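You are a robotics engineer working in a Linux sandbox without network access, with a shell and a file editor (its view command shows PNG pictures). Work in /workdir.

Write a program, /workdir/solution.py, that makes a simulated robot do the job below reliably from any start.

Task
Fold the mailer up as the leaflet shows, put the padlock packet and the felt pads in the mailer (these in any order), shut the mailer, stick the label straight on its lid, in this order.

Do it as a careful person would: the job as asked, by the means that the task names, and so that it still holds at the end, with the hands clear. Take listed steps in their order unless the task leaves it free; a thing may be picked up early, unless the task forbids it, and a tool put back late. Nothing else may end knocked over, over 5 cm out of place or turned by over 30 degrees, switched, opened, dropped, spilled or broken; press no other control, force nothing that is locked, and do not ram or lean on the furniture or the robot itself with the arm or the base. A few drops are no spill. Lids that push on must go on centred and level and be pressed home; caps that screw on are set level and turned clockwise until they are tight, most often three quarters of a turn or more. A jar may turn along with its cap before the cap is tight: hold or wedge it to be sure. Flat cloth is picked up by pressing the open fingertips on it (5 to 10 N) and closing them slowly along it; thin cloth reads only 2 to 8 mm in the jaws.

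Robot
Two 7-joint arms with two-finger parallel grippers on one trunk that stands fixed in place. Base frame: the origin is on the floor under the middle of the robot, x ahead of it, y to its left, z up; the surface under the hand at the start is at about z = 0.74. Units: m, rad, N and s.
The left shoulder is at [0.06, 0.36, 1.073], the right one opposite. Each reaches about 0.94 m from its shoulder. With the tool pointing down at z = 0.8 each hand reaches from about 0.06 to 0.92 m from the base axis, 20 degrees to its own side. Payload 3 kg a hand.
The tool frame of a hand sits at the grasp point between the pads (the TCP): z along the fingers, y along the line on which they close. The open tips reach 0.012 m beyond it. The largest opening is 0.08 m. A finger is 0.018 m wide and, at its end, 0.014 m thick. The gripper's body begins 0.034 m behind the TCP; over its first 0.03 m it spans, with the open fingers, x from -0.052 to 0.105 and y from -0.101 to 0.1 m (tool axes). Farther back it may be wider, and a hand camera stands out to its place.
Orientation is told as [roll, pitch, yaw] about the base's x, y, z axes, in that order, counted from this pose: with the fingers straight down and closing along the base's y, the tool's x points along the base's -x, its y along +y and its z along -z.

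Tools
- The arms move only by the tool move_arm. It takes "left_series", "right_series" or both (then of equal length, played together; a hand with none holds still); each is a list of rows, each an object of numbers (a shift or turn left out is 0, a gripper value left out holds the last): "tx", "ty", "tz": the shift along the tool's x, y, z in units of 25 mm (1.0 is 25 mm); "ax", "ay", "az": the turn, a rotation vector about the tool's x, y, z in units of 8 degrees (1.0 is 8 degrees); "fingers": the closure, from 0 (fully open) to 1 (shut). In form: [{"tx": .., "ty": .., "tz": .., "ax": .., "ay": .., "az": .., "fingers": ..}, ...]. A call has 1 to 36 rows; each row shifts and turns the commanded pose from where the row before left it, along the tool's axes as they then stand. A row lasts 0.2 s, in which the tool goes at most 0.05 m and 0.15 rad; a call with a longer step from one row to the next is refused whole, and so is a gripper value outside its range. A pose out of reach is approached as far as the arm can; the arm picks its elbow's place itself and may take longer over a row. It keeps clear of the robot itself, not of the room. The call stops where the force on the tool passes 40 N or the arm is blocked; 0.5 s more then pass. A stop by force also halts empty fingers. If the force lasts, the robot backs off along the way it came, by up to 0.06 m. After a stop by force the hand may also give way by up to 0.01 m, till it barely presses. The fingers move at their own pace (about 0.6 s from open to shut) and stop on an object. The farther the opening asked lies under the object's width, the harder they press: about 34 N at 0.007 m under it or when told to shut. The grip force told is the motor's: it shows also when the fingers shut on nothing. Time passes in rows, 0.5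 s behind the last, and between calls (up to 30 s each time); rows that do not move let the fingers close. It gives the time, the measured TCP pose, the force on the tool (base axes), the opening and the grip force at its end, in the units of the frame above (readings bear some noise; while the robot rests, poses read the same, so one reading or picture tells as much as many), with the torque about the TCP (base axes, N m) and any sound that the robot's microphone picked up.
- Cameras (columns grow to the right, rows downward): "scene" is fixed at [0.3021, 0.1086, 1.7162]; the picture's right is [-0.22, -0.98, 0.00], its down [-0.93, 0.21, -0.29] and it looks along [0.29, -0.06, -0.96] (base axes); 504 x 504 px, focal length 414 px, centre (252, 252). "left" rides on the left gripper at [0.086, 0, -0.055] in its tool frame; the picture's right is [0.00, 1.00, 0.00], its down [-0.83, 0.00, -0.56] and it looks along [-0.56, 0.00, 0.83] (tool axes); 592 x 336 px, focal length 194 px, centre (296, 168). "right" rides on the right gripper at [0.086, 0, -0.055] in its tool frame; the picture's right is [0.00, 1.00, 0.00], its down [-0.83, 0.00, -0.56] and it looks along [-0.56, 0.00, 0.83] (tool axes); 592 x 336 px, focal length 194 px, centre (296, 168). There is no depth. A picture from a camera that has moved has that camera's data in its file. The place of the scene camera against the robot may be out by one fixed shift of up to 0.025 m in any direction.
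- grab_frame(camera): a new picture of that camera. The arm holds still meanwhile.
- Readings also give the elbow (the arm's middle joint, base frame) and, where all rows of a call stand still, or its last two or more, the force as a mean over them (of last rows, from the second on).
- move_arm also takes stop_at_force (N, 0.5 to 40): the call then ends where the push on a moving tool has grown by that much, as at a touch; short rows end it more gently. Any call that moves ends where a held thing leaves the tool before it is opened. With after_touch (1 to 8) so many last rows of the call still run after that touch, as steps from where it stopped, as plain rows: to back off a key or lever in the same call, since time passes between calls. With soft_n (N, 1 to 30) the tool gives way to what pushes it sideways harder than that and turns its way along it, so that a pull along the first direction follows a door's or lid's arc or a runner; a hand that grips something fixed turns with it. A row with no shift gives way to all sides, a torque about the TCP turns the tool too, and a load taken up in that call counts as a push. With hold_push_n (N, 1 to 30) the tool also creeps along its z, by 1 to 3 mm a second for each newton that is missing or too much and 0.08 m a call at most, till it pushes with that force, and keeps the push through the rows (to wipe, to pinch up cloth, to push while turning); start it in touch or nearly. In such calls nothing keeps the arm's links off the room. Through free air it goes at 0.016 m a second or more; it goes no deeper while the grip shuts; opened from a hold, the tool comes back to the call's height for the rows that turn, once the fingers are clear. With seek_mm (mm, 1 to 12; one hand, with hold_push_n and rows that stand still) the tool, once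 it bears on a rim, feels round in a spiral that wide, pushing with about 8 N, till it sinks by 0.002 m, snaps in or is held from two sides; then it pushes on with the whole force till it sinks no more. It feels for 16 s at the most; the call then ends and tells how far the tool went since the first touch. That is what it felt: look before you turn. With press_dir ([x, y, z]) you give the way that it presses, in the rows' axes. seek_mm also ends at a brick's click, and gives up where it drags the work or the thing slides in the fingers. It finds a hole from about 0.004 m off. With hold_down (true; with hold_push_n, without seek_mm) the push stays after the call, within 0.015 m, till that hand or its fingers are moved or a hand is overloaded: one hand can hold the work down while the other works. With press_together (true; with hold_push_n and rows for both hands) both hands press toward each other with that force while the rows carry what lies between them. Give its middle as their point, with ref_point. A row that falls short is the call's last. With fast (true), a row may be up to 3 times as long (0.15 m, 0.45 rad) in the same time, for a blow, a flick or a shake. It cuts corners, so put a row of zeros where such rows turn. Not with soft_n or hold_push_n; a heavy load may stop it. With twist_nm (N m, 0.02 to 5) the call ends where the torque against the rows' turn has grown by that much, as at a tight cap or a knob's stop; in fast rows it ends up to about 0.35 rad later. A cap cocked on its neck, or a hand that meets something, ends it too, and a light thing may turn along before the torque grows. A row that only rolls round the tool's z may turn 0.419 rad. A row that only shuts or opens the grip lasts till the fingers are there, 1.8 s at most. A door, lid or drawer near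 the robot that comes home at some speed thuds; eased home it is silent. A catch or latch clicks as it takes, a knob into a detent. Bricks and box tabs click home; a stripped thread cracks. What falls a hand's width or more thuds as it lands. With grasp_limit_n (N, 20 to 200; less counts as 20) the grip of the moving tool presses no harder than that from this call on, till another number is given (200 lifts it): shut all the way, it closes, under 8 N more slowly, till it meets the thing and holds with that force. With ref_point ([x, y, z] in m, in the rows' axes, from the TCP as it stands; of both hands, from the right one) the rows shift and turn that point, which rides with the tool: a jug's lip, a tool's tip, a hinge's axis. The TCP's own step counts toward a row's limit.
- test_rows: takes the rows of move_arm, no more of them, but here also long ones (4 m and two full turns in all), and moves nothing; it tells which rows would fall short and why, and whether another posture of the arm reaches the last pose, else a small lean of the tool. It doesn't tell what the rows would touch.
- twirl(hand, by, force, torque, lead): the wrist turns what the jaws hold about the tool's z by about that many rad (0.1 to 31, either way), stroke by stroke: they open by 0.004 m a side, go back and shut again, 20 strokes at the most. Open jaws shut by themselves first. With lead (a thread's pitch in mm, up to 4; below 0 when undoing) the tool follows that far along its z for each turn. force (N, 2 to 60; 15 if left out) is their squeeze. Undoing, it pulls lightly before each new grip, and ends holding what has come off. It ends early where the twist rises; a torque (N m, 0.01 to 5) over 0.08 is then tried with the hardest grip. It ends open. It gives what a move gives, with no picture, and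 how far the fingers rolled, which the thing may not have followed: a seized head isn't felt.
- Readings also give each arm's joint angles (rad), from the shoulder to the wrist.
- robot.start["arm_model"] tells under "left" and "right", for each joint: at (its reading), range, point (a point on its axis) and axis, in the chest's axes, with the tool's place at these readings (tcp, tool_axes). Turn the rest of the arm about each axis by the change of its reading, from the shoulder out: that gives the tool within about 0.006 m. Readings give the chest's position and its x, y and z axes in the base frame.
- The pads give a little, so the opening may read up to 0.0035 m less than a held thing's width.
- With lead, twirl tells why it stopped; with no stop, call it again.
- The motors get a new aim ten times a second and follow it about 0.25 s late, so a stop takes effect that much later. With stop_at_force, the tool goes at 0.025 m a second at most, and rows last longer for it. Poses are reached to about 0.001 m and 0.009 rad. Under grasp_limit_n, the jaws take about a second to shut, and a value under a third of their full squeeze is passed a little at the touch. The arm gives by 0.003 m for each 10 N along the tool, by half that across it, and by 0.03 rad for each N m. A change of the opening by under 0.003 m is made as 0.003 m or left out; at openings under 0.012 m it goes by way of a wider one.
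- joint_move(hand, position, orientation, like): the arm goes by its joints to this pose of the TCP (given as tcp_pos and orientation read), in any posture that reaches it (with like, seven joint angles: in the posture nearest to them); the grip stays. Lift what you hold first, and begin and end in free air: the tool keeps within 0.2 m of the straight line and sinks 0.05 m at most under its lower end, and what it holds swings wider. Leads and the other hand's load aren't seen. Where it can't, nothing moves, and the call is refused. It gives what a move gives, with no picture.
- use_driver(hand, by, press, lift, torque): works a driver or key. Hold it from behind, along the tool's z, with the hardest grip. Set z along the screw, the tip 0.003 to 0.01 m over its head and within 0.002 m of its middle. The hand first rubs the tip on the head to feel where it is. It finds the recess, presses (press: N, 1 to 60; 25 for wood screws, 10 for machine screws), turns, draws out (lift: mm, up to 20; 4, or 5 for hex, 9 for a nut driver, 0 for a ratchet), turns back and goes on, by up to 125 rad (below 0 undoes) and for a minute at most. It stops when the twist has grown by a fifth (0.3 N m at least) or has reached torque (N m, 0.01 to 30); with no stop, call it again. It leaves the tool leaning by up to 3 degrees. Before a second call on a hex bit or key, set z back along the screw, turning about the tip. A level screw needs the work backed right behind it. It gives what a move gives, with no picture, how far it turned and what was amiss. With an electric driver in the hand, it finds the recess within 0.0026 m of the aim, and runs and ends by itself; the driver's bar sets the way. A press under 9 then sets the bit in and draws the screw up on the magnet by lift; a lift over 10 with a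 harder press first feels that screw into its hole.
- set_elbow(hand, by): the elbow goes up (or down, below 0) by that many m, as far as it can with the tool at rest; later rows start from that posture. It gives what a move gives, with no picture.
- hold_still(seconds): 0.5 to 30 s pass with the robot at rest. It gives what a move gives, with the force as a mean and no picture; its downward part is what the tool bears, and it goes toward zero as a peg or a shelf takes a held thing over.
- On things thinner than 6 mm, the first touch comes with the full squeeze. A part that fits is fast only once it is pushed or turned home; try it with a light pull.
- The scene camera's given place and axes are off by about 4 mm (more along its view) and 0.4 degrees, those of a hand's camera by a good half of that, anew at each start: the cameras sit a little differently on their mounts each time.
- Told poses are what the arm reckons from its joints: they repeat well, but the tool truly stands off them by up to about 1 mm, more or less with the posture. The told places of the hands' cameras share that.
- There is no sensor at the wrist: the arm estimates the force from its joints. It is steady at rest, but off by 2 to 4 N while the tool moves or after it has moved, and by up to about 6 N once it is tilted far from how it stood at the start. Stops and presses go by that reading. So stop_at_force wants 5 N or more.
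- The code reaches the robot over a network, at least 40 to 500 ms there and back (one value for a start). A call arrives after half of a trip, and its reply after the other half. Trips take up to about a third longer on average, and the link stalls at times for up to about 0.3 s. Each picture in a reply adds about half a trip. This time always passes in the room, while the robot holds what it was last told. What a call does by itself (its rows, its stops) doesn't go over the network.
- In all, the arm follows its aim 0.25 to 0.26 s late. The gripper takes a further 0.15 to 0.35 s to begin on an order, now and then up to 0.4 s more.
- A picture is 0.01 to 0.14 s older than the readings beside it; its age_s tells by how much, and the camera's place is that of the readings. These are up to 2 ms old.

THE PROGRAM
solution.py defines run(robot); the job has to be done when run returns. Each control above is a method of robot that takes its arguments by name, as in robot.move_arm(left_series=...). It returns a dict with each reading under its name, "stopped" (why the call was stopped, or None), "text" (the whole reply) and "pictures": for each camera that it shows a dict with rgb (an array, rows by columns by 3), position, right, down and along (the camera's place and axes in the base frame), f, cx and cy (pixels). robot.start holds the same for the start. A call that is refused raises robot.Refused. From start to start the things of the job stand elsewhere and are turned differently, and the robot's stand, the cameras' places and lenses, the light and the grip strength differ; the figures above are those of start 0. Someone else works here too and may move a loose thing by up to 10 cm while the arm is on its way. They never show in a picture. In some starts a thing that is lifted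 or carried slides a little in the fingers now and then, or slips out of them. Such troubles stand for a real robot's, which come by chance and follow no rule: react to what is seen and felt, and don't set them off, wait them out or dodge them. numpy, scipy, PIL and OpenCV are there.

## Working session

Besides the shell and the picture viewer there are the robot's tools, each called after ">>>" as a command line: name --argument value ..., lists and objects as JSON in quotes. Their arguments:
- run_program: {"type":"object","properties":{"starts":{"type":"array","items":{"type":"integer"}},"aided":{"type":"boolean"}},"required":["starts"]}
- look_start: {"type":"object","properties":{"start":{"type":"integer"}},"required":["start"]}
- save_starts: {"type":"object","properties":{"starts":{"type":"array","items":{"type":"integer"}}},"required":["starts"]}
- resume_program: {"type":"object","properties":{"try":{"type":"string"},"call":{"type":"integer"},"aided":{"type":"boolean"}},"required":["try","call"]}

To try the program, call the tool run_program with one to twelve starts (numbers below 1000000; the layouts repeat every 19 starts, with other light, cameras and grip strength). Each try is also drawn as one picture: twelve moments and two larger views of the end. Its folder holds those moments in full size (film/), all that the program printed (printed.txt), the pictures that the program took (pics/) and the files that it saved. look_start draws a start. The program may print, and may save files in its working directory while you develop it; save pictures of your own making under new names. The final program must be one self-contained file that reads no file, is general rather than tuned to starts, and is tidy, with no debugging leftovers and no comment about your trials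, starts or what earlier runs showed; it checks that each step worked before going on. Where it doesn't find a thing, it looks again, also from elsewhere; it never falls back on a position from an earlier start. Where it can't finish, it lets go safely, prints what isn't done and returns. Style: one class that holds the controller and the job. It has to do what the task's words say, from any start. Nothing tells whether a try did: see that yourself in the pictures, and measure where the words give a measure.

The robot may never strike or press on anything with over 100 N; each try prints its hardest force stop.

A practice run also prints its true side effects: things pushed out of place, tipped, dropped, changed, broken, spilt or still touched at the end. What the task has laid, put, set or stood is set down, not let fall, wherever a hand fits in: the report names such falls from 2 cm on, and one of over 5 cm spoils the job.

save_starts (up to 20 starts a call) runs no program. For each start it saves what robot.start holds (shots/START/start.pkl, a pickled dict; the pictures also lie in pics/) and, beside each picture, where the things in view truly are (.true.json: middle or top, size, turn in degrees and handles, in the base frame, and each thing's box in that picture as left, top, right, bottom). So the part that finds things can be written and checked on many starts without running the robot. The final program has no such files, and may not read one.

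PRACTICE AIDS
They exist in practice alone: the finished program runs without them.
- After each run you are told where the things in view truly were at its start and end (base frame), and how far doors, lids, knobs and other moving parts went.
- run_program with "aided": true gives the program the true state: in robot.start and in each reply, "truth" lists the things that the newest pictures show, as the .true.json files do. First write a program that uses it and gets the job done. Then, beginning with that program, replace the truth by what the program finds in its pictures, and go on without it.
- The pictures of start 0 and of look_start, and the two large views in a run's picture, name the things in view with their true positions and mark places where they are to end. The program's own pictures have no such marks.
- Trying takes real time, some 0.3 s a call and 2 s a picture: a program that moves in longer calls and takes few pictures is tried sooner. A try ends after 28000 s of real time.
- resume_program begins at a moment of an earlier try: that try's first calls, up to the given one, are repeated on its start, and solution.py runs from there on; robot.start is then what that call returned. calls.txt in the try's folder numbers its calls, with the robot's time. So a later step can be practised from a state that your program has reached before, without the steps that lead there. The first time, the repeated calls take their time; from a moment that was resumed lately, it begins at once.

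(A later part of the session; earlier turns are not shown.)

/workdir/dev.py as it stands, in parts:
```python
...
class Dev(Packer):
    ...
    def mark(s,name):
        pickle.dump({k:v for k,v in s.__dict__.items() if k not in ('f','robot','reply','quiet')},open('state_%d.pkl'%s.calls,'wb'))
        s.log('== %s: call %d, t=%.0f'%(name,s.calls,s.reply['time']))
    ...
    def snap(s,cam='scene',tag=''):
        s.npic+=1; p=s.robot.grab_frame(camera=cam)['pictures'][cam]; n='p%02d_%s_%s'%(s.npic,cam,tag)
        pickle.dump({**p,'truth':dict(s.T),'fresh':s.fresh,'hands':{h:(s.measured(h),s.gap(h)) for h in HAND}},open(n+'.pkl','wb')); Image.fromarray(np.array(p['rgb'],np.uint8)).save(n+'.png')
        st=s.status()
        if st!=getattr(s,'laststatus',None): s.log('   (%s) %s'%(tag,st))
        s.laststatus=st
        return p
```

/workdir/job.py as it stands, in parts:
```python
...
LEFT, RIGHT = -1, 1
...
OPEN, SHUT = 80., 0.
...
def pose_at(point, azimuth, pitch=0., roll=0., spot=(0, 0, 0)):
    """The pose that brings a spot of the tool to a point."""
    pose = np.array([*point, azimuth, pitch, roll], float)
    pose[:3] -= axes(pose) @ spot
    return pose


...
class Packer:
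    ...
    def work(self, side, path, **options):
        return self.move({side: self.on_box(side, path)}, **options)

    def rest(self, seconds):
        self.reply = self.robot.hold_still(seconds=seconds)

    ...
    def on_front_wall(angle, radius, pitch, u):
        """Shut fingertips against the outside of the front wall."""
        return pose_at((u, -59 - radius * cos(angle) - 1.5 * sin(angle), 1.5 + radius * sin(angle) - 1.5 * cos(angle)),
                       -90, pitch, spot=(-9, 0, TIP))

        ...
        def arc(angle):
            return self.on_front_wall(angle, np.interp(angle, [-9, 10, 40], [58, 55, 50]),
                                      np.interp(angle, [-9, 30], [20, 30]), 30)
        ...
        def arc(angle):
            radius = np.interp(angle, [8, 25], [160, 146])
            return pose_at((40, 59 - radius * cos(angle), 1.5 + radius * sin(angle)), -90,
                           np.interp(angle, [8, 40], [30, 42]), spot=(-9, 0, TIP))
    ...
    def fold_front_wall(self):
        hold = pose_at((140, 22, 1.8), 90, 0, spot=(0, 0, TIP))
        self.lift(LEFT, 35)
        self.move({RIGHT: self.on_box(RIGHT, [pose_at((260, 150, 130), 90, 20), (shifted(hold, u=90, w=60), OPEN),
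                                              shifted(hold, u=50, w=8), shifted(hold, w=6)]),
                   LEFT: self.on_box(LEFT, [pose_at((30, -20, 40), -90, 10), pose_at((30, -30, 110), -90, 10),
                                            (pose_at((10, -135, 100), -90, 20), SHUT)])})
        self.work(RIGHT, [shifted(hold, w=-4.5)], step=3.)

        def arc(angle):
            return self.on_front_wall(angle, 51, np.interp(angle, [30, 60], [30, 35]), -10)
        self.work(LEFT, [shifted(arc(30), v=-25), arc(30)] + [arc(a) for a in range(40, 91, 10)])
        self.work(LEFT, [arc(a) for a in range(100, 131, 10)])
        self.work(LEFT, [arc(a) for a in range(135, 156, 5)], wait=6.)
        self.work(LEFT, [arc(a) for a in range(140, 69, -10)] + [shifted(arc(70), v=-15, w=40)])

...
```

```bash
cd /workdir; python3 - <<'E'
import pickle
for f in ('runs/028_start14/p01_right_.pkl','runs/024_start14/p02_scene_.pkl'):
    p=pickle.load(open(f,'rb'))
    for k,x in p['truth'].items():
        if any(a in k for a in ('right','front wall','back wall')): print(k in p['fresh'],{a:b for a,b in x.items() if a not in ('box',)})
    print()
E
```

```text
True {'name': 'mailer right lid wing', 'centre': [0.479, -0.161, 0.863], 'handles': [[0.48, -0.183, 0.875]], 'moves': 'turns', 'axis': [-0.19, 0.01, -0.98], 'pivot': [0.481, -0.137, 0.86], 'now': 0.1, 'shut_open': [90.0, 0.0]}
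True {'name': 'mailer right back ear', 'centre': [0.444, -0.144, 0.772], 'handles': [[0.423, -0.143, 0.768]], 'moves': 'turns', 'axis': [0.02, -0.01, -1.0], 'pivot': [0.47, -0.145, 0.775], 'now': 89.0, 'shut_open': [90.0, 0.0]}
True {'name': 'mailer right wall top', 'centre': [0.409, -0.183, 0.796], 'moves': 'turns', 'axis': [-1.0, 0.07, 0.0], 'pivot': [0.409, -0.183, 0.792], 'now': 38.0, 'shut_open': [90.0, 0.0]}
True {'name': 'mailer right inner wall', 'centre': [0.411, -0.155, 0.812], 'handles': [[0.412, -0.134, 0.821]], 'moves': 'turns', 'axis': [-1.0, 0.07, 0.0], 'pivot': [0.409, -0.183, 0.799], 'now': 66.1, 'shut_open': [90.0, 0.0]}
True {'name': 'mailer right front ear', 'centre': [0.377, -0.139, 0.775], 'handles': [[0.398, -0.141, 0.772]], 'moves': 'turns', 'axis': [-0.07, 0.01, 1.0], 'pivot': [0.35, -0.137, 0.775], 'now': 88.6, 'shut_open': [90.0, 0.0]}
True {'name': 'mailer right outer wall', 'centre': [0.41, -0.164, 0.768], 'moves': 'turns', 'axis': [-1.0, 0.07, 0.0], 'pivot': [0.411, -0.144, 0.743], 'now': 51.5, 'shut_open': [90.0, 0.0]}
True {'name': 'mailer back wall', 'centre': [0.477, -0.05, 0.774], 'moves': 'turns', 'axis': [-0.07, -1.0, 0.01], 'pivot': [0.477, -0.051, 0.742], 'now': 91.0, 'shut_open': [90.0, 0.0]}
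True {'name': 'mailer front wall', 'centre': [0.357, -0.042, 0.773], 'moves': 'turns', 'axis': [0.07, 1.0, -0.01], 'pivot': [0.359, -0.042, 0.742], 'now': 85.9, 'shut_open': [90.0, 0.0]}

True {'name': 'mailer right lid wing', 'centre': [0.521, -0.163, 0.85], 'handles': [[0.526, -0.186, 0.86]], 'moves': 'turns', 'axis': [-0.54, 0.04, -0.84], 'pivot': [0.522, -0.14, 0.848], 'now': 0.1, 'shut_open': [90.0, 0.0]}
True {'name': 'mailer right back ear', 'centre': [0.455, -0.144, 0.778], 'handles': [[0.435, -0.143, 0.781]], 'moves': 'turns', 'axis': [-0.31, 0.02, -0.95], 'pivot': [0.481, -0.145, 0.772], 'now': 88.8, 'shut_open': [90.0, 0.0]}
False {'name': 'mailer right wall top', 'centre': [0.409, -0.21, 0.742], 'moves': 'turns', 'axis': [-1.0, 0.07, 0.0], 'pivot': [0.409, -0.206, 0.742], 'now': -0.1, 'shut_open': [90.0, 0.0]}
True {'name': 'mailer right inner wall', 'centre': [0.404, -0.244, 0.742], 'handles': [[0.403, -0.267, 0.742]], 'moves': 'turns', 'axis': [-1.0, 0.07, 0.0], 'pivot': [0.407, -0.213, 0.742], 'now': 0.1, 'shut_open': [90.0, 0.0]}
True {'name': 'mailer right front ear', 'centre': [0.379, -0.138, 0.772], 'handles': [[0.4, -0.139, 0.768]], 'moves': 'turns', 'axis': [0.0, 0.0, 1.0], 'pivot': [0.353, -0.136, 0.774], 'now': 89.7, 'shut_open': [90.0, 0.0]}
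False {'name': 'mailer right outer wall', 'centre': [0.411, -0.175, 0.742], 'moves': 'turns', 'axis': [-1.0, 0.07, 0.0], 'pivot': [0.413, -0.143, 0.741], 'now': 0.1, 'shut_open': [90.0, 0.0]}
True {'name': 'mailer back wall', 'centre': [0.488, -0.05, 0.772], 'moves': 'turns', 'axis': [-0.07, -1.0, 0.0], 'pivot': [0.478, -0.05, 0.742], 'now': 71.7, 'shut_open': [90.0, 0.0]}
True {'name': 'mailer front wall', 'centre': [0.36, -0.041, 0.773], 'moves': 'turns', 'axis': [0.07, 1.0, 0.0], 'pivot': [0.36, -0.041, 0.741], 'now': 89.7, 'shut_open': [90.0, 0.0]}
```

```bash
cd /workdir; python3 - <<'E'
s=open('/workdir/job.py').read()
s=s.replace("""            return self.on_front_wall(angle, 51, np.interp(angle, [30, 60], [30, 35]), -10)""","""            return self.on_front_wall(angle, np.interp(angle, [100, 140], [51, 57]), np.interp(angle, [30, 60], [30, 35]), 30)""")
s=s.replace("""        self.work(LEFT, [arc(a) for a in range(135, 156, 5)], wait=6.)
""","""        self.work(LEFT, [arc(a) for a in range(135, 156, 5)])
        for a in (158,161,164,167): self.work(LEFT, [arc(a)], step=2.)
        self.rest(6); self.work(LEFT, [arc(167)])
""")
s=s.replace("(pose_at((10, -135, 100), -90, 20), SHUT)","(pose_at((30, -135, 100), -90, 20), SHUT)")
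open('/workdir/job.py','w').write(s)
E
cat > solution.py <<'E'
import sys; sys.path.insert(0,'/workdir')
from dev import *
def run(robot):
    c=Dev(robot,resume=('020_start14',29))
    c.fold_front_wall(); c.snap()
    c.mark('front wall')
E
```

```text
(no output)
```

>>> resume_program --try "020_start14" --call 29 --aided true

```text
start 14: the program ran to its end; ended at 105 s after 14 calls; force stops 0; side effects: order is still touched; order right side is still touched; order right inner is still touched; picture: runs/029_start14/film.png
truly, at the start (base frame, m): mailer middle [0.485, -0.03, 0.741], turned -91.0 degrees; padlock packet middle [0.571, 0.37, 0.765], turned -161.0 degrees; mailer inside top [0.489, -0.03, 0.743], turned -91.0 degrees; felt pads middle [0.598, 0.274, 0.763], turned -170.0 degrees; address label middle [0.606, -0.434, 0.815], turned -88.0 degrees; mailer left inner wall middle [0.49, 0.169, 0.741], turned to 0.0 degrees (shut 90.0, open 0.0); mailer left wall top middle [0.489, 0.135, 0.741], turned to 0.0 degrees (shut 90.0, open 0.0); order board middle [0.585, 0.322, 0.747], turned -165.0 degrees; mailer left outer wall middle [0.488, 0.1, 0.741], turned to -0.0 degrees (shut 90.0, open 0.0); mailer left back ear middle [0.577, 0.089, 0.741], turned to 0.0 degrees (shut 90.0, open 0.0); mailer right lid wing middle [0.662, -0.145, 0.741], turned to 0.0 degrees (shut 90.0, open 0.0); mailer right back ear middle [0.571, -0.153, 0.741], turned to 0.0 degrees (shut 90.0, open 0.0); mailer right wall top middle [0.481, -0.195, 0.741], turned to 0.0 degrees (shut 90.0, open 0.0); mailer right inner wall middle [0.48, -0.229, 0.741], turned to 0.0 degrees (shut 90.0, open 0.0); mailer left front ear middle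 [0.399, 0.093, 0.741], turned to -0.0 degrees (shut 90.0, open 0.0); mailer left lid wing middle [0.668, 0.076, 0.741], turned to 0.0 degrees (shut 90.0, open 0.0)
truly, at the end (base frame, m): mailer middle [0.42, -0.049, 0.741], turned -97.0 degrees; padlock packet middle [0.571, 0.37, 0.765], turned -161.0 degrees; mailer inside top [0.424, -0.05, 0.743], turned -97.0 degrees; felt pads middle [0.598, 0.274, 0.763], turned -170.0 degrees; address label middle [0.606, -0.434, 0.815], turned -88.0 degrees; mailer right outer wall middle [0.405, -0.178, 0.741], turned to 0.0 degrees (shut 90.0, open 0.0); mailer right wall top middle [0.401, -0.213, 0.741], turned to -0.3 degrees (shut 90.0, open 0.0); mailer right back ear middle [0.474, -0.177, 0.77], turned to -9.9 degrees (shut 90.0, open 0.0); mailer right inner wall middle [0.397, -0.247, 0.741], turned to 0.3 degrees (shut 90.0, open 0.0); mailer front wall middle [0.364, -0.043, 0.773], turned to 94.0 degrees (shut 90.0, open 0.0); mailer right front ear middle [0.334, -0.156, 0.773], turned to -37.5 degrees (shut 90.0, open 0.0); mailer left front ear middle [0.363, 0.075, 0.773], turned to -33.2 degrees (shut 90.0, open 0.0); mailer right lid wing middle [0.501, -0.17, 0.856], turned to 0.1 degrees (shut 90.0, open 0.0); mailer back wall middle [0.484, -0.057, 0.773], turned to 79.6 degrees (shut 90.0, open 0.0); mailer left outer wall middle [0.435, 0.08, 0.742], turned to 0.0 degrees (shut 90.0, open 0.0); mailer lid middle [0.514, -0.06, 0.856], turned to -14.2 degrees (shut 90.0, open 0.0)
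truly, parts that move: mailer left inner wall turns from 90 (shut) to 0 (open) degrees: 0 at the start, 0 to 0 on the way, 0 at the end; mailer left wall top turns from 90 (shut) to 0 (open) degrees: 0 at the start, 0 to 0 on the way, -0 at the end; mailer left outer wall turns from 90 (shut) to 0 (open) degrees: -0 at the start, -0 to 0.1 on the way, 0 at the end; mailer left back ear turns from 90 (shut) to 0 (open) degrees: 0 at the start, -9.9 to 0 on the way, -9.9 at the end; mailer right lid wing turns from 90 (shut) to 0 (open) degrees: 0 at the start, 0 to 0.1 on the way, 0.1 at the end; mailer right back ear turns from 90 (shut) to 0 (open) degrees: 0 at the start, -9.9 to 0 on the way, -9.9 at the end; mailer right wall top turns from 90 (shut) to 0 (open) degrees: 0 at the start, -0.3 to 0 on the way, -0.3 at the end; mailer right inner wall turns from 90 (shut) to 0 (open) degrees: 0 at the start, 0 to 0.3 on the way, 0.3 at the end
```

```bash
cd /workdir; ./show 2 1.0 | tail -22
```

```text
        ~lBE=-10 rBE=-10 BW=80 FW=39 LID=-14 box[-0 1 1|0] t0
 83.7 261 R[140 22 15] e[0 -0 5|0] F[3 -4 17] {stalk/rWG 1, f+/rIW 0, f-/base 0, f-/rOW 0}
 86.4 265 L[-31 -76 57] F[-3 -3 0] {f+/FW 0, f-/FW 0}
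        ~lBE=-10 rBE=-10 BW=80 FW=83 ~LID=-14 box[-1 4 2|-1] t0
 88.0 266 L[-30 -39 50] F[-2 -5 1] {f+/FW 0, f-/FW 0} ARMS 38 body/body
        lBE=-10 rBE=-10 BW=80 FW=124 ~LID=-14 box[-2 6 1|-1] t0
 89.7 267 L[-30 -25 37] e[-0 -2 5|0] F[-5 -9 16] {f+/FW 0, f-/FW 0} ARMS 24 body/body
        lBE=-10 rBE=-10 lFE=-20 rFE=-20 BW=80 FW=145 ~LID=-14 box[-2 7 1|-2] t0
 90.8 268 L[-30 -24 35] e[-0 -2 6|0] F[-6 -9 20] {f+/FW 0, f-/FW 0} ARMS 22 body/body
        lBE=-10 rBE=-10 lFE=-30 rFE=-30 BW=80 FW=148 ~LID=-14 box[-2 7 1|-2] t0
 91.9 268 L[-30 -22 33] e[-0 -2 7|0] F[-7 -8 21] {f+/FW 0, f-/FW 0} ARMS 21 body/body
        lBE=-10 rBE=-10 lFE=-44 rFE=-44 BW=80 FW=152 ~LID=-14 box[-2 7 1|-2] t0
 93.0 268 L[-30 -21 31] e[0 -1 7|0] F[-5 -8 22] {body/lFE 0, f+/FW 0, f-/FW 0} ARMS 21 body/body
        lBE=-10 rBE=-10 lFE=-60 rFE=-65 BW=80 FW=157 ~LID=-14 box[-2 7 1|-2] t0
 94.1 268 L[-30 -20 30] e[0 -2 10|0] F[-6 -8 28] {body/lFE 0, f+/FW 0, f-/FW 0} ARMS 21 body/body
        lBE=-10 rBE=-10 lFE=-60 rFE=-66 BW=80 FW=158 ~LID=-14 box[-2 7 1|-2] t0
101.7 269 L[-30 -20 30] e[0 -2 10|0] F[-6 -8 29] {body/lFE 0, f+/FW 0, f-/FW 0} ARMS 21 body/body
        lBE=-10 rBE=-10 lFE=-60 rFE=-67 BW=80 FW=158 ~LID=-14 box[-2 7 1|-2] t0
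104.5 270 L[-30 -107 93]
        ~lBE=-10 rBE=-10 lFE=-33 rFE=-38 BW=80 FW=94 LID=-14 box[-2 7 1|-2] t0
   () lBE=-10 rBE=-10 lFE=-33 ~rFE=-38 BW=80 FW=94 LID=-14 box[-2 7 1|-2] t0
== front wall: call 43, t=104
```

```bash
cd /workdir; ls; cat job.py
```

```text
__pycache__
dev.py
fake.py
job.py
kin.py
lay.py
lib.py
ortho.py
pics
runs
sheet.py
shots
show
solution.py
start0
t1.py
t2.py
v
"""Fold a roll-end mailer, pack it, shut it and label it.

Lengths are in mm and angles in degrees, in the bench frame: u to the robot's right, v away from it,
w up from the table. A place is (u, v, yaw). A hand's pose is (u, v, w, azimuth, pitch, roll): the
azimuth is where its camera sits, a positive pitch leans the hand toward the camera.
Moves are written for the right hand; side -1 mirrors them for the left.
"""
import cv2
import numpy as np
from scipy.spatial.transform import Rotation

LEFT, RIGHT = -1, 1
HAND = {LEFT: 'left', RIGHT: 'right'}
TO_BENCH = np.array([[0., -1, 0], [1, 0, 0], [0, 0, 1]])
TABLE = np.array([0, 0, 0.74])
TIP = 12.4
OPEN, SHUT = 80., 0.
PINCH = 20.
ELBOW_OUT = (1.38, -0.75, -1.24, 2.7, -0.9, 0.97, 0.86)


def cos(a):
    return np.cos(np.radians(a))


def sin(a):
    return np.sin(np.radians(a))


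def turn(axis, angle):
    return Rotation.from_rotvec(np.radians(angle) * np.asarray(axis, float)).as_matrix()


def axes(pose):
    """The tool's axes, as columns."""
    return Rotation.from_euler('ZYX', pose[3:6], degrees=True).as_matrix() * [1, -1, -1]


def pose_at(point, azimuth, pitch=0., roll=0., spot=(0, 0, 0)):
    """The pose that brings a spot of the tool to a point."""
    pose = np.array([*point, azimuth, pitch, roll], float)
    pose[:3] -= axes(pose) @ spot
    return pose


def shifted(pose, u=0., v=0., w=0.):
    return pose + np.array([u, v, w, 0, 0, 0])


def placed(pose, place, side=RIGHT):
    """A pose given in a place's frame (mirrored for the left side), in the bench frame."""
    u, v, w, azimuth, pitch, roll = pose
    if side == LEFT:
        u, azimuth, roll = -u, -180 - azimuth, -roll
    c, s = cos(place[2]), sin(place[2])
    return np.array([place[0] + c * u - s * v, place[1] + s * u + c * v, w, azimuth + place[2], pitch, roll])


def blank_panels():
    """name: (parent, point on the crease, crease axis, outline) of the flat blank."""
    def both(half):
        return half + [(-u, v) for u, v in half[::-1]]

    panels = {
        'base': (None, (0, 0), (1, 0), both([(98.3, -59), (98.3, 59)])),
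        'front wall': ('base', (0, -59), (-1, 0), both([(95, -121.7), (95, -59)])),
        'back wall': ('base', (0, 59), (1, 0), both([(95, 59), (95, 121.9)])),
        'lid': ('back wall', (0, 121.9), (1, 0), both([(87.2, 121.9), (87.2, 236.6)])),
        'tuck flap': ('lid', (0, 236.6), (1, 0),
                      both([(82.5, 236.6), (82.5, 271.5), (79.5, 282.5), (71.5, 290.5), (60.5, 293.5)])),
    }
    ear = [(95, 62.5), (145, 63), (149, 66.5), (149, 104), (124, 118.5), (95, 120)]
    wing = [(87.2, 124), (103, 129), (117, 139), (131, 156), (141, 175), (141, 212), (87.2, 230)]
    for side, name in HAND.items():
        for part, parent, outline in (
                ('front ear', 'front wall', [(u, -v) for u, v in ear]),
                ('back ear', 'back wall', ear),
                ('lid wing', 'lid', wing),
                ('outer wall', 'base', [(98.3, -60.5), (161.2, -60.5), (161.2, 60.5), (98.3, 60.5)]),
                ('wall top', name + ' outer wall', [(161.2, -56.5), (168.1, -56.5), (168.1, 56.5), (161.2, 56.5)]),
                ('inner wall', name + ' wall top', [(168.1, -56.5), (229, -53), (229, 53), (168.1, 56.5)])):
            panels[f'{name} {part}'] = (parent, (side * outline[0][0], 0), (0, -side),
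                                        [(side * u, v) for u, v in outline])
    return panels


PANELS = blank_panels()


def panel_frames(place, folds):
    """name: (rotation, shift) that carry the flat blank's points to the bench frame."""
    frames = {}
    for name, (parent, point, axis, _) in PANELS.items():
        if parent is None:
            frames[name] = turn((0, 0, 1), place[2]), np.array([place[0], place[1], 0.])
        else:
            outer, shift = frames[parent]
            fold, point = turn((*axis, 0), folds.get(name, 0.)), np.array([*point, 1.5])
            frames[name] = outer @ fold, shift + outer @ (point - fold @ point)
    return frames


class Trouble(Exception):
    """A step did not work."""


class Packer:
    def __init__(self, robot):
        self.robot = robot
        self.reply = robot.start
        self.aim = {side: np.array([0, 0, 0, -90., 0, 0]) for side in HAND}
        for side in HAND:
            self.aim[side] = self.measured(side)
        self.box = None
        self.edge = None

    # ---- motion

    def measured(self, side):
        name = HAND[side]
        tool = TO_BENCH @ Rotation.from_euler('xyz', self.reply[name + '_orientation']).as_matrix() * [-1, 1, -1]
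        angles = Rotation.from_matrix(tool * [1, -1, -1]).as_euler('ZYX', degrees=True)
        angles[0] += 360 * np.round((self.aim[side][3] - angles[0]) / 360)
        return np.r_[TO_BENCH @ (self.reply[name + '_tcp_pos'] - TABLE) * 1000, angles]

    def force(self, side):
        return TO_BENCH @ self.reply[HAND[side] + '_ft_force']

    def gap(self, side):
        return self.reply[HAND[side] + '_finger_gap'] * 1000

    def move(self, paths, step=35., wait=0., **options):
        """Lead the hands through paths {side: [pose or (pose, opening), ...]}; tells whether they ran through."""
        stations = []
        now = {side: self.aim[side] for side in paths}
        for i in range(max(map(len, paths.values()))):
            goals = {side: path[min(i, len(path) - 1)] for side, path in paths.items()}
            goals = {side: goal if isinstance(goal, tuple) else (goal, None) for side, goal in goals.items()}
            count = 1
            for side, (goal, _) in goals.items():
                change = goal - now[side]
                count = max(count, np.linalg.norm(change[:3]) / step,
                            np.hypot(abs(change[3]) + abs(change[5] * sin(goal[4])), np.hypot(*change[4:])) / 8)
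            count = int(np.ceil(count))
            for k in range(1, count + 1):
                stations.append({side: (now[side] + (goal - now[side]) * k / count, opening)
                                 for side, (goal, opening) in goals.items()})
            now = {side: goal for side, (goal, _) in goals.items()}
        stations += [stations[-1]] * round(wait / 0.2)
        for first in range(0, len(stations), 36):
            series = {HAND[side] + '_series': [] for side in paths}
            for station in stations[first:first + 36]:
                for side, (pose, opening) in station.items():
                    tool = axes(self.aim[side])
                    shift = tool.T @ (pose - self.aim[side])[:3] / 25
                    spin = Rotation.from_matrix(tool.T @ axes(pose)).as_rotvec(degrees=True) / 8
                    row = dict(zip(('tx', 'ty', 'tz', 'ax', 'ay', 'az'), map(float, (*shift, *spin))))
                    if opening is not None:
                        row['fingers'] = float(1 - opening / OPEN)
                    series[HAND[side] + '_series'].append(row)
                    self.aim[side] = pose
            self.reply = self.robot.move_arm(**series, **options)
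            if 'out of reach' in self.reply['text']:
                for side in paths:
                    self.aim[side] = self.measured(side)
                return False
            if self.reply['stopped']:
                for side in HAND if 'limit' in self.reply['stopped'] else paths:
                    self.aim[side] = self.measured(side)
                return False
        return True

    def on_box(self, side, path):
        """A path written for the right hand in the mailer's frame, as that side's path in the bench frame."""
        return [(placed(item[0], self.box, side), item[1]) if isinstance(item, tuple) else placed(item, self.box, side)
                for item in path]

    def work(self, side, path, **options):
        return self.move({side: self.on_box(side, path)}, **options)

    def rest(self, seconds):
        self.reply = self.robot.hold_still(seconds=seconds)

    def press(self, side, point, azimuth, pitch, force=14., card=3., hover=40.):
        """Press both open fingertips on flat card at a point of the mailer."""
        touch = pose_at((*point, card - 1.2), azimuth, pitch, spot=(9 * np.sign(pitch), 0, TIP))
        self.work(side, [(shifted(touch, w=hover), OPEN), shifted(touch, w=5)])
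        self.work(side, [shifted(touch, w=-0.3 * force)], step=3.)

    def lift(self, side, height):
        pose = self.aim[side].copy()
        self.move({side: [shifted(pose, w=4), shifted(pose, w=9), shifted(pose, w=height - pose[2])]})

    def swing(self, side, pose, posture):
        """Go to a pose in free air with the arm near a posture."""
        tool = TO_BENCH.T @ axes(pose) * [-1, 1, -1]
        self.reply = self.robot.joint_move(hand=HAND[side], position=list(TO_BENCH.T @ pose[:3] / 1000 + TABLE),
                                           orientation=list(Rotation.from_matrix(tool).as_euler('xyz')),
                                           like=list(posture))
        self.aim[side] = pose

    def park(self, *sides, azimuth=-90.):
        self.move({side: [placed(np.array([300, 400, 280, azimuth, 0, 0.]), (0, 0, 0), side)] for side in sides})

    # ---- folding

    def drag(self, side, target):
        grip = relative_pose(self.aim[side], self.box)
        self.move({side: [placed(grip, self.box + (target - self.box) * k / 6) for k in range(1, 7)]}, step=6.)

    @staticmethod
    def on_front_wall(angle, radius, pitch, u):
        """Shut fingertips against the outside of the front wall."""
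        return pose_at((u, -59 - radius * cos(angle) - 1.5 * sin(angle), 1.5 + radius * sin(angle) - 1.5 * cos(angle)),
                       -90, pitch, spot=(-9, 0, TIP))

    def bend_front_crease(self):
        def arc(angle):
            return self.on_front_wall(angle, np.interp(angle, [-9, 10, 40], [58, 55, 50]),
                                      np.interp(angle, [-9, 30], [20, 30]), 30)
        start = arc(-9)
        self.work(LEFT, [(shifted(start, v=-18, w=70), SHUT), shifted(start, v=-18), start]
                  + [arc(a) for a in range(-5, 81, 5)], wait=2.)
        self.work(LEFT, [arc(a) for a in range(70, 29, -10)] + [shifted(arc(30), v=-10)])

    def bend_back_crease(self):
        """With the back wall held down, raise the base by the front wall."""
        def arc(angle):
            radius = np.interp(angle, [8, 25], [160, 146])
            return pose_at((40, 59 - radius * cos(angle), 1.5 + radius * sin(angle)), -90,
                           np.interp(angle, [8, 40], [30, 42]), spot=(-9, 0, TIP))
        self.work(LEFT, [arc(a) for a in range(8, 45, 4)])
        self.work(LEFT, [arc(a) for a in range(50, 93, 6)], wait=3.)
        self.work(LEFT, [arc(a) for a in range(84, 43, -10)] + [shifted(arc(44), v=-35)])

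    def tip_onto_base(self):
        def arc(angle):
            return pose_at((30, 59 - 90 * cos(angle), 3 + 90 * sin(angle)), -90, 0, spot=(9, 0, TIP))
        self.work(RIGHT, [pose_at((60, 130, 150), 90, 28), pose_at((250, 150, 260), 90, 10)])
        self.work(LEFT, [pose_at((30, -95, 185), -90, 10), (pose_at((30, 25, 180), -90, 0), OPEN), arc(62)])
        self.work(LEFT, [arc(a) for a in range(55, 9, -5)], step=6.)

    def fold_back_wall(self):
        def arc(angle, radius, pitch=None):
            pitch = np.interp(angle, [25, 60, 90, 150], [30, 45, 45, 28]) if pitch is None else pitch
            return pose_at((45, 59 + radius * cos(angle) + 1.5 * sin(angle), 1.5 + radius * sin(angle) - 1.5 * cos(angle)),
                           90, pitch, spot=(-9, 0, TIP))
        self.work(RIGHT, [(shifted(arc(22, 262, 20), w=130), SHUT), arc(22, 255, 20), arc(22, 222)])
        self.work(RIGHT, [arc(a, 222) for a in range(25, 86, 5)] + [arc(88, 150), arc(92, 82)]
                  + [arc(a, 78) for a in range(100, 131, 10)])
        self.work(RIGHT, [arc(a, 76) for a in (135, 140, 144, 148, 151)], wait=6.)
        self.work(RIGHT, [arc(a, 80) for a in range(140, 89, -10)] + [shifted(arc(90, 80), v=70, w=30)])

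    def fold_front_wall(self):
        hold = pose_at((140, 22, 1.8), 90, 0, spot=(0, 0, TIP))
        self.lift(LEFT, 35)
        self.move({RIGHT: self.on_box(RIGHT, [pose_at((260, 150, 130), 90, 20), (shifted(hold, u=90, w=60), OPEN),
                                              shifted(hold, u=50, w=8), shifted(hold, w=6)]),
                   LEFT: self.on_box(LEFT, [pose_at((30, -20, 40), -90, 10), pose_at((30, -30, 110), -90, 10),
                                            (pose_at((30, -135, 100), -90, 20), SHUT)])})
        self.work(RIGHT, [shifted(hold, w=-4.5)], step=3.)

        def arc(angle):
            return self.on_front_wall(angle, np.interp(angle, [100, 140], [51, 57]), np.interp(angle, [30, 60], [30, 35]), 30)
        self.work(LEFT, [shifted(arc(30), v=-25), arc(30)] + [arc(a) for a in range(40, 91, 10)])
        self.work(LEFT, [arc(a) for a in range(100, 131, 10)])
        self.work(LEFT, [arc(a) for a in range(135, 156, 5)])
        for a in (158,161,164,167): self.work(LEFT, [arc(a)], step=2.)
        self.rest(6); self.work(LEFT, [arc(167)])
        self.work(LEFT, [arc(a) for a in range(140, 69, -10)] + [shifted(arc(70), v=-15, w=40)])

    def pinch_front_wall(self, side):
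        grip = pose_at((68, -59, 53), 0, PINCH)
        self.work(side, [(shifted(grip, u=25, w=60), 50), shifted(grip, u=12, w=30), grip, (grip, SHUT)], wait=1.)
        self.work(side, [shifted(grip, w=-1.5)])

    @staticmethod
    def on_ear(end, angle, pitch):
        """The back of the inner open finger against the outside of the front (-1) or back (1) ear."""
        along, out = np.array([cos(angle), -end * sin(angle)]), np.array([sin(angle), end * cos(angle)])
        middle = (95, 66 if end > 0 else -59) + 38 * along + (9 * abs(out[1]) + 8.5 * abs(out[0]) + 1.5) * out
        return pose_at((*middle, 30), -90, pitch, spot=(0, 48.5, TIP))

    def fold_ears(self, side):
        def fork(angle):
            point = (95 + 43 * cos(angle) + 2 * sin(angle), 66 - 43 * sin(angle) + 2 * cos(angle), 30)
            return pose_at(point, -np.interp(angle, [0, 90], [0, 65]), np.interp(angle, [10, 70], [30, 10]),
                           spot=(0, -30, TIP))
        start = fork(-28)
        self.work(side, [(shifted(start, u=70, w=70), 60), shifted(start, u=45, w=10), start])
        self.work(side, [fork(a) for a in range(-10, 111, 15)], wait=2.)
        self.work(side, [fork(80), shifted(fork(60), u=10, w=50)])
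        start = self.on_ear(1, 40, 10)
        self.work(side, [(shifted(start, u=15, v=-15, w=50), OPEN), shifted(start, u=25, v=-15), start])
        self.work(side, [self.on_ear(1, a, 10) for a in range(60, 166, 15)], wait=4.)
        self.work(side, [self.on_ear(1, a, 10) for a in range(140, 79, -20)])
        start = self.on_ear(-1, -28, 0)
        self.work(side, [shifted(self.on_ear(1, 80, 10), v=-20, w=50), shifted(start, w=50), start])
        self.work(side, [self.on_ear(-1, a, 0) for a in range(-10, 156, 15)], wait=4.)
        self.work(side, [self.on_ear(-1, a, 0) for a in range(140, 79, -20)]
                  + [shifted(self.on_ear(-1, 80, 0), u=10, w=50)])

    def tilt(self, side, grip, angle):
        """The holding hand's pose with the mailer tilted about the crease on the holder's side."""
        tool = turn((0, 1, 0), angle)
        return np.r_[(98, 0, 0) + tool @ (grip[:3] - (98, 0, 0)), grip[3], grip[4] + angle, grip[5]]

    def raise_side_wall(self, side):
        holder = -side
        grip = pose_at((68, -59, 53), 0, PINCH)

        def arc(angle, radius=118):
            return pose_at((98 + radius * cos(angle) + 1.5 * sin(angle), -22, 1.5 + radius * sin(angle) - 1.5 * cos(angle)),
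                           0, np.interp(angle, [20, 60, 90], [25, 30, 25]), spot=(-9, 0, TIP))

        def over(angle):
            return pose_at((93 - 45 * sin(angle) + 1.5 * cos(angle), -22, 66 + 45 * cos(angle) + 1.5 * sin(angle)),
                           0, np.interp(angle, [0, 60], [25, 10]), spot=(-9, 0, TIP))
        self.move({holder: self.on_box(holder, [self.tilt(holder, grip, a) for a in (3, 6, 9)]),
                   side: self.on_box(side, [pose_at((230, -22, 130), -45, 10), (pose_at((270, -22, 110), 0, 25), SHUT)])})
        self.work(side, [shifted(arc(18), u=40), arc(18), arc(27)])
        self.move({holder: self.on_box(holder, [self.tilt(holder, grip, a) for a in (6, 3, 0)] + [shifted(grip, w=-1.5)]),
                   side: self.on_box(side, [arc(a) for a in (32, 37, 42, 47)])})
        self.work(side, [arc(a) for a in range(55, 91, 7)])
        self.work(side, [over(a) for a in range(10, 51, 10)])
        self.work(side, [over(a) for a in range(60, 101, 10)], wait=3.)
        self.work(side, [over(a) for a in range(80, 19, -20)] + [shifted(over(20), u=50, w=20)])

    def release(self, side, opening=50.):
        """Open the fingers and draw back along them."""
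        pose = self.aim[side]
        self.move({side: [(pose, opening)] * 4 + [shifted(pose, *(-60 * axes(pose)[:, 2]))]})

    @staticmethod
    def on_flap(wall, lid, flap=0.):
        """A grip on the end of the tuck flap, for given folds."""
        tool, shift = panel_frames((0, 0, 0), {'back wall': wall, 'lid': lid, 'tuck flap': flap})['tuck flap']
        lean = turn((1, 0, 0), wall + lid + flap - 90) @ turn((0, 1, 0), 15)
        return np.r_[tool @ (45, 275, 1.5) + shift, Rotation.from_matrix(lean).as_euler('ZYX', degrees=True)]

    def hold_back_wall_up(self, side, wall, lid):
        grip = self.on_flap(wall, lid)
        self.work(side, [(pose_at((130, -20, 270), 0, 15), OPEN), shifted(grip, *(-60 * axes(grip)[:, 2])), grip,
                         (grip, SHUT)], wait=1.)
        self.work(side, [self.on_flap(wall + (91 - wall) * k, lid + 3 * k, 2 * k) for k in (0.25, 0.5, 0.75, 1)])

    def roll_inner_wall(self, side):
        def fingers(inner, height, opening):
            return pose_at((inner, -8, height), -90, 0, spot=(0, opening / 2, TIP)), opening
        self.work(side, [fingers(175, 135, OPEN), fingers(150, 100, OPEN)])
        self.work(side, [fingers(110, 100, OPEN), fingers(80, 92, OPEN), fingers(58, 78, OPEN)], step=10.)
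        self.work(side, [fingers(48, 64, OPEN), fingers(46, 55, 70)], step=5.)
        self.work(side, [fingers(48, 45, 56), fingers(52, 35, 50)], step=5.)
        self.work(side, [fingers(60, 25, 42)], step=5.)
        self.work(side, [fingers(75, 24, 26)], step=5.)
        self.work(side, [fingers(91, 24, 7.5)], step=5., wait=0.4)
        self.work(side, [fingers(91, 20, 7.5)], step=3.)
        self.work(side, [fingers(91, 17, 7.5)], step=3.)
        self.work(side, [fingers(91, 14, 7.5)], step=3.)
        self.work(side, [fingers(91, 12, 7.5)], step=3.)
        self.work(side, [fingers(78, 14, 34)], step=5.)
        self.work(side, [fingers(75, 24, 40), fingers(75, 90, 40)])


def relative_pose(pose, place):
    c, s = cos(place[2]), sin(place[2])
    u, v = pose[:2] - place[:2]
    return np.array([c * u + s * v, c * v - s * u, pose[2], pose[3] - place[2], *pose[4:]])
```

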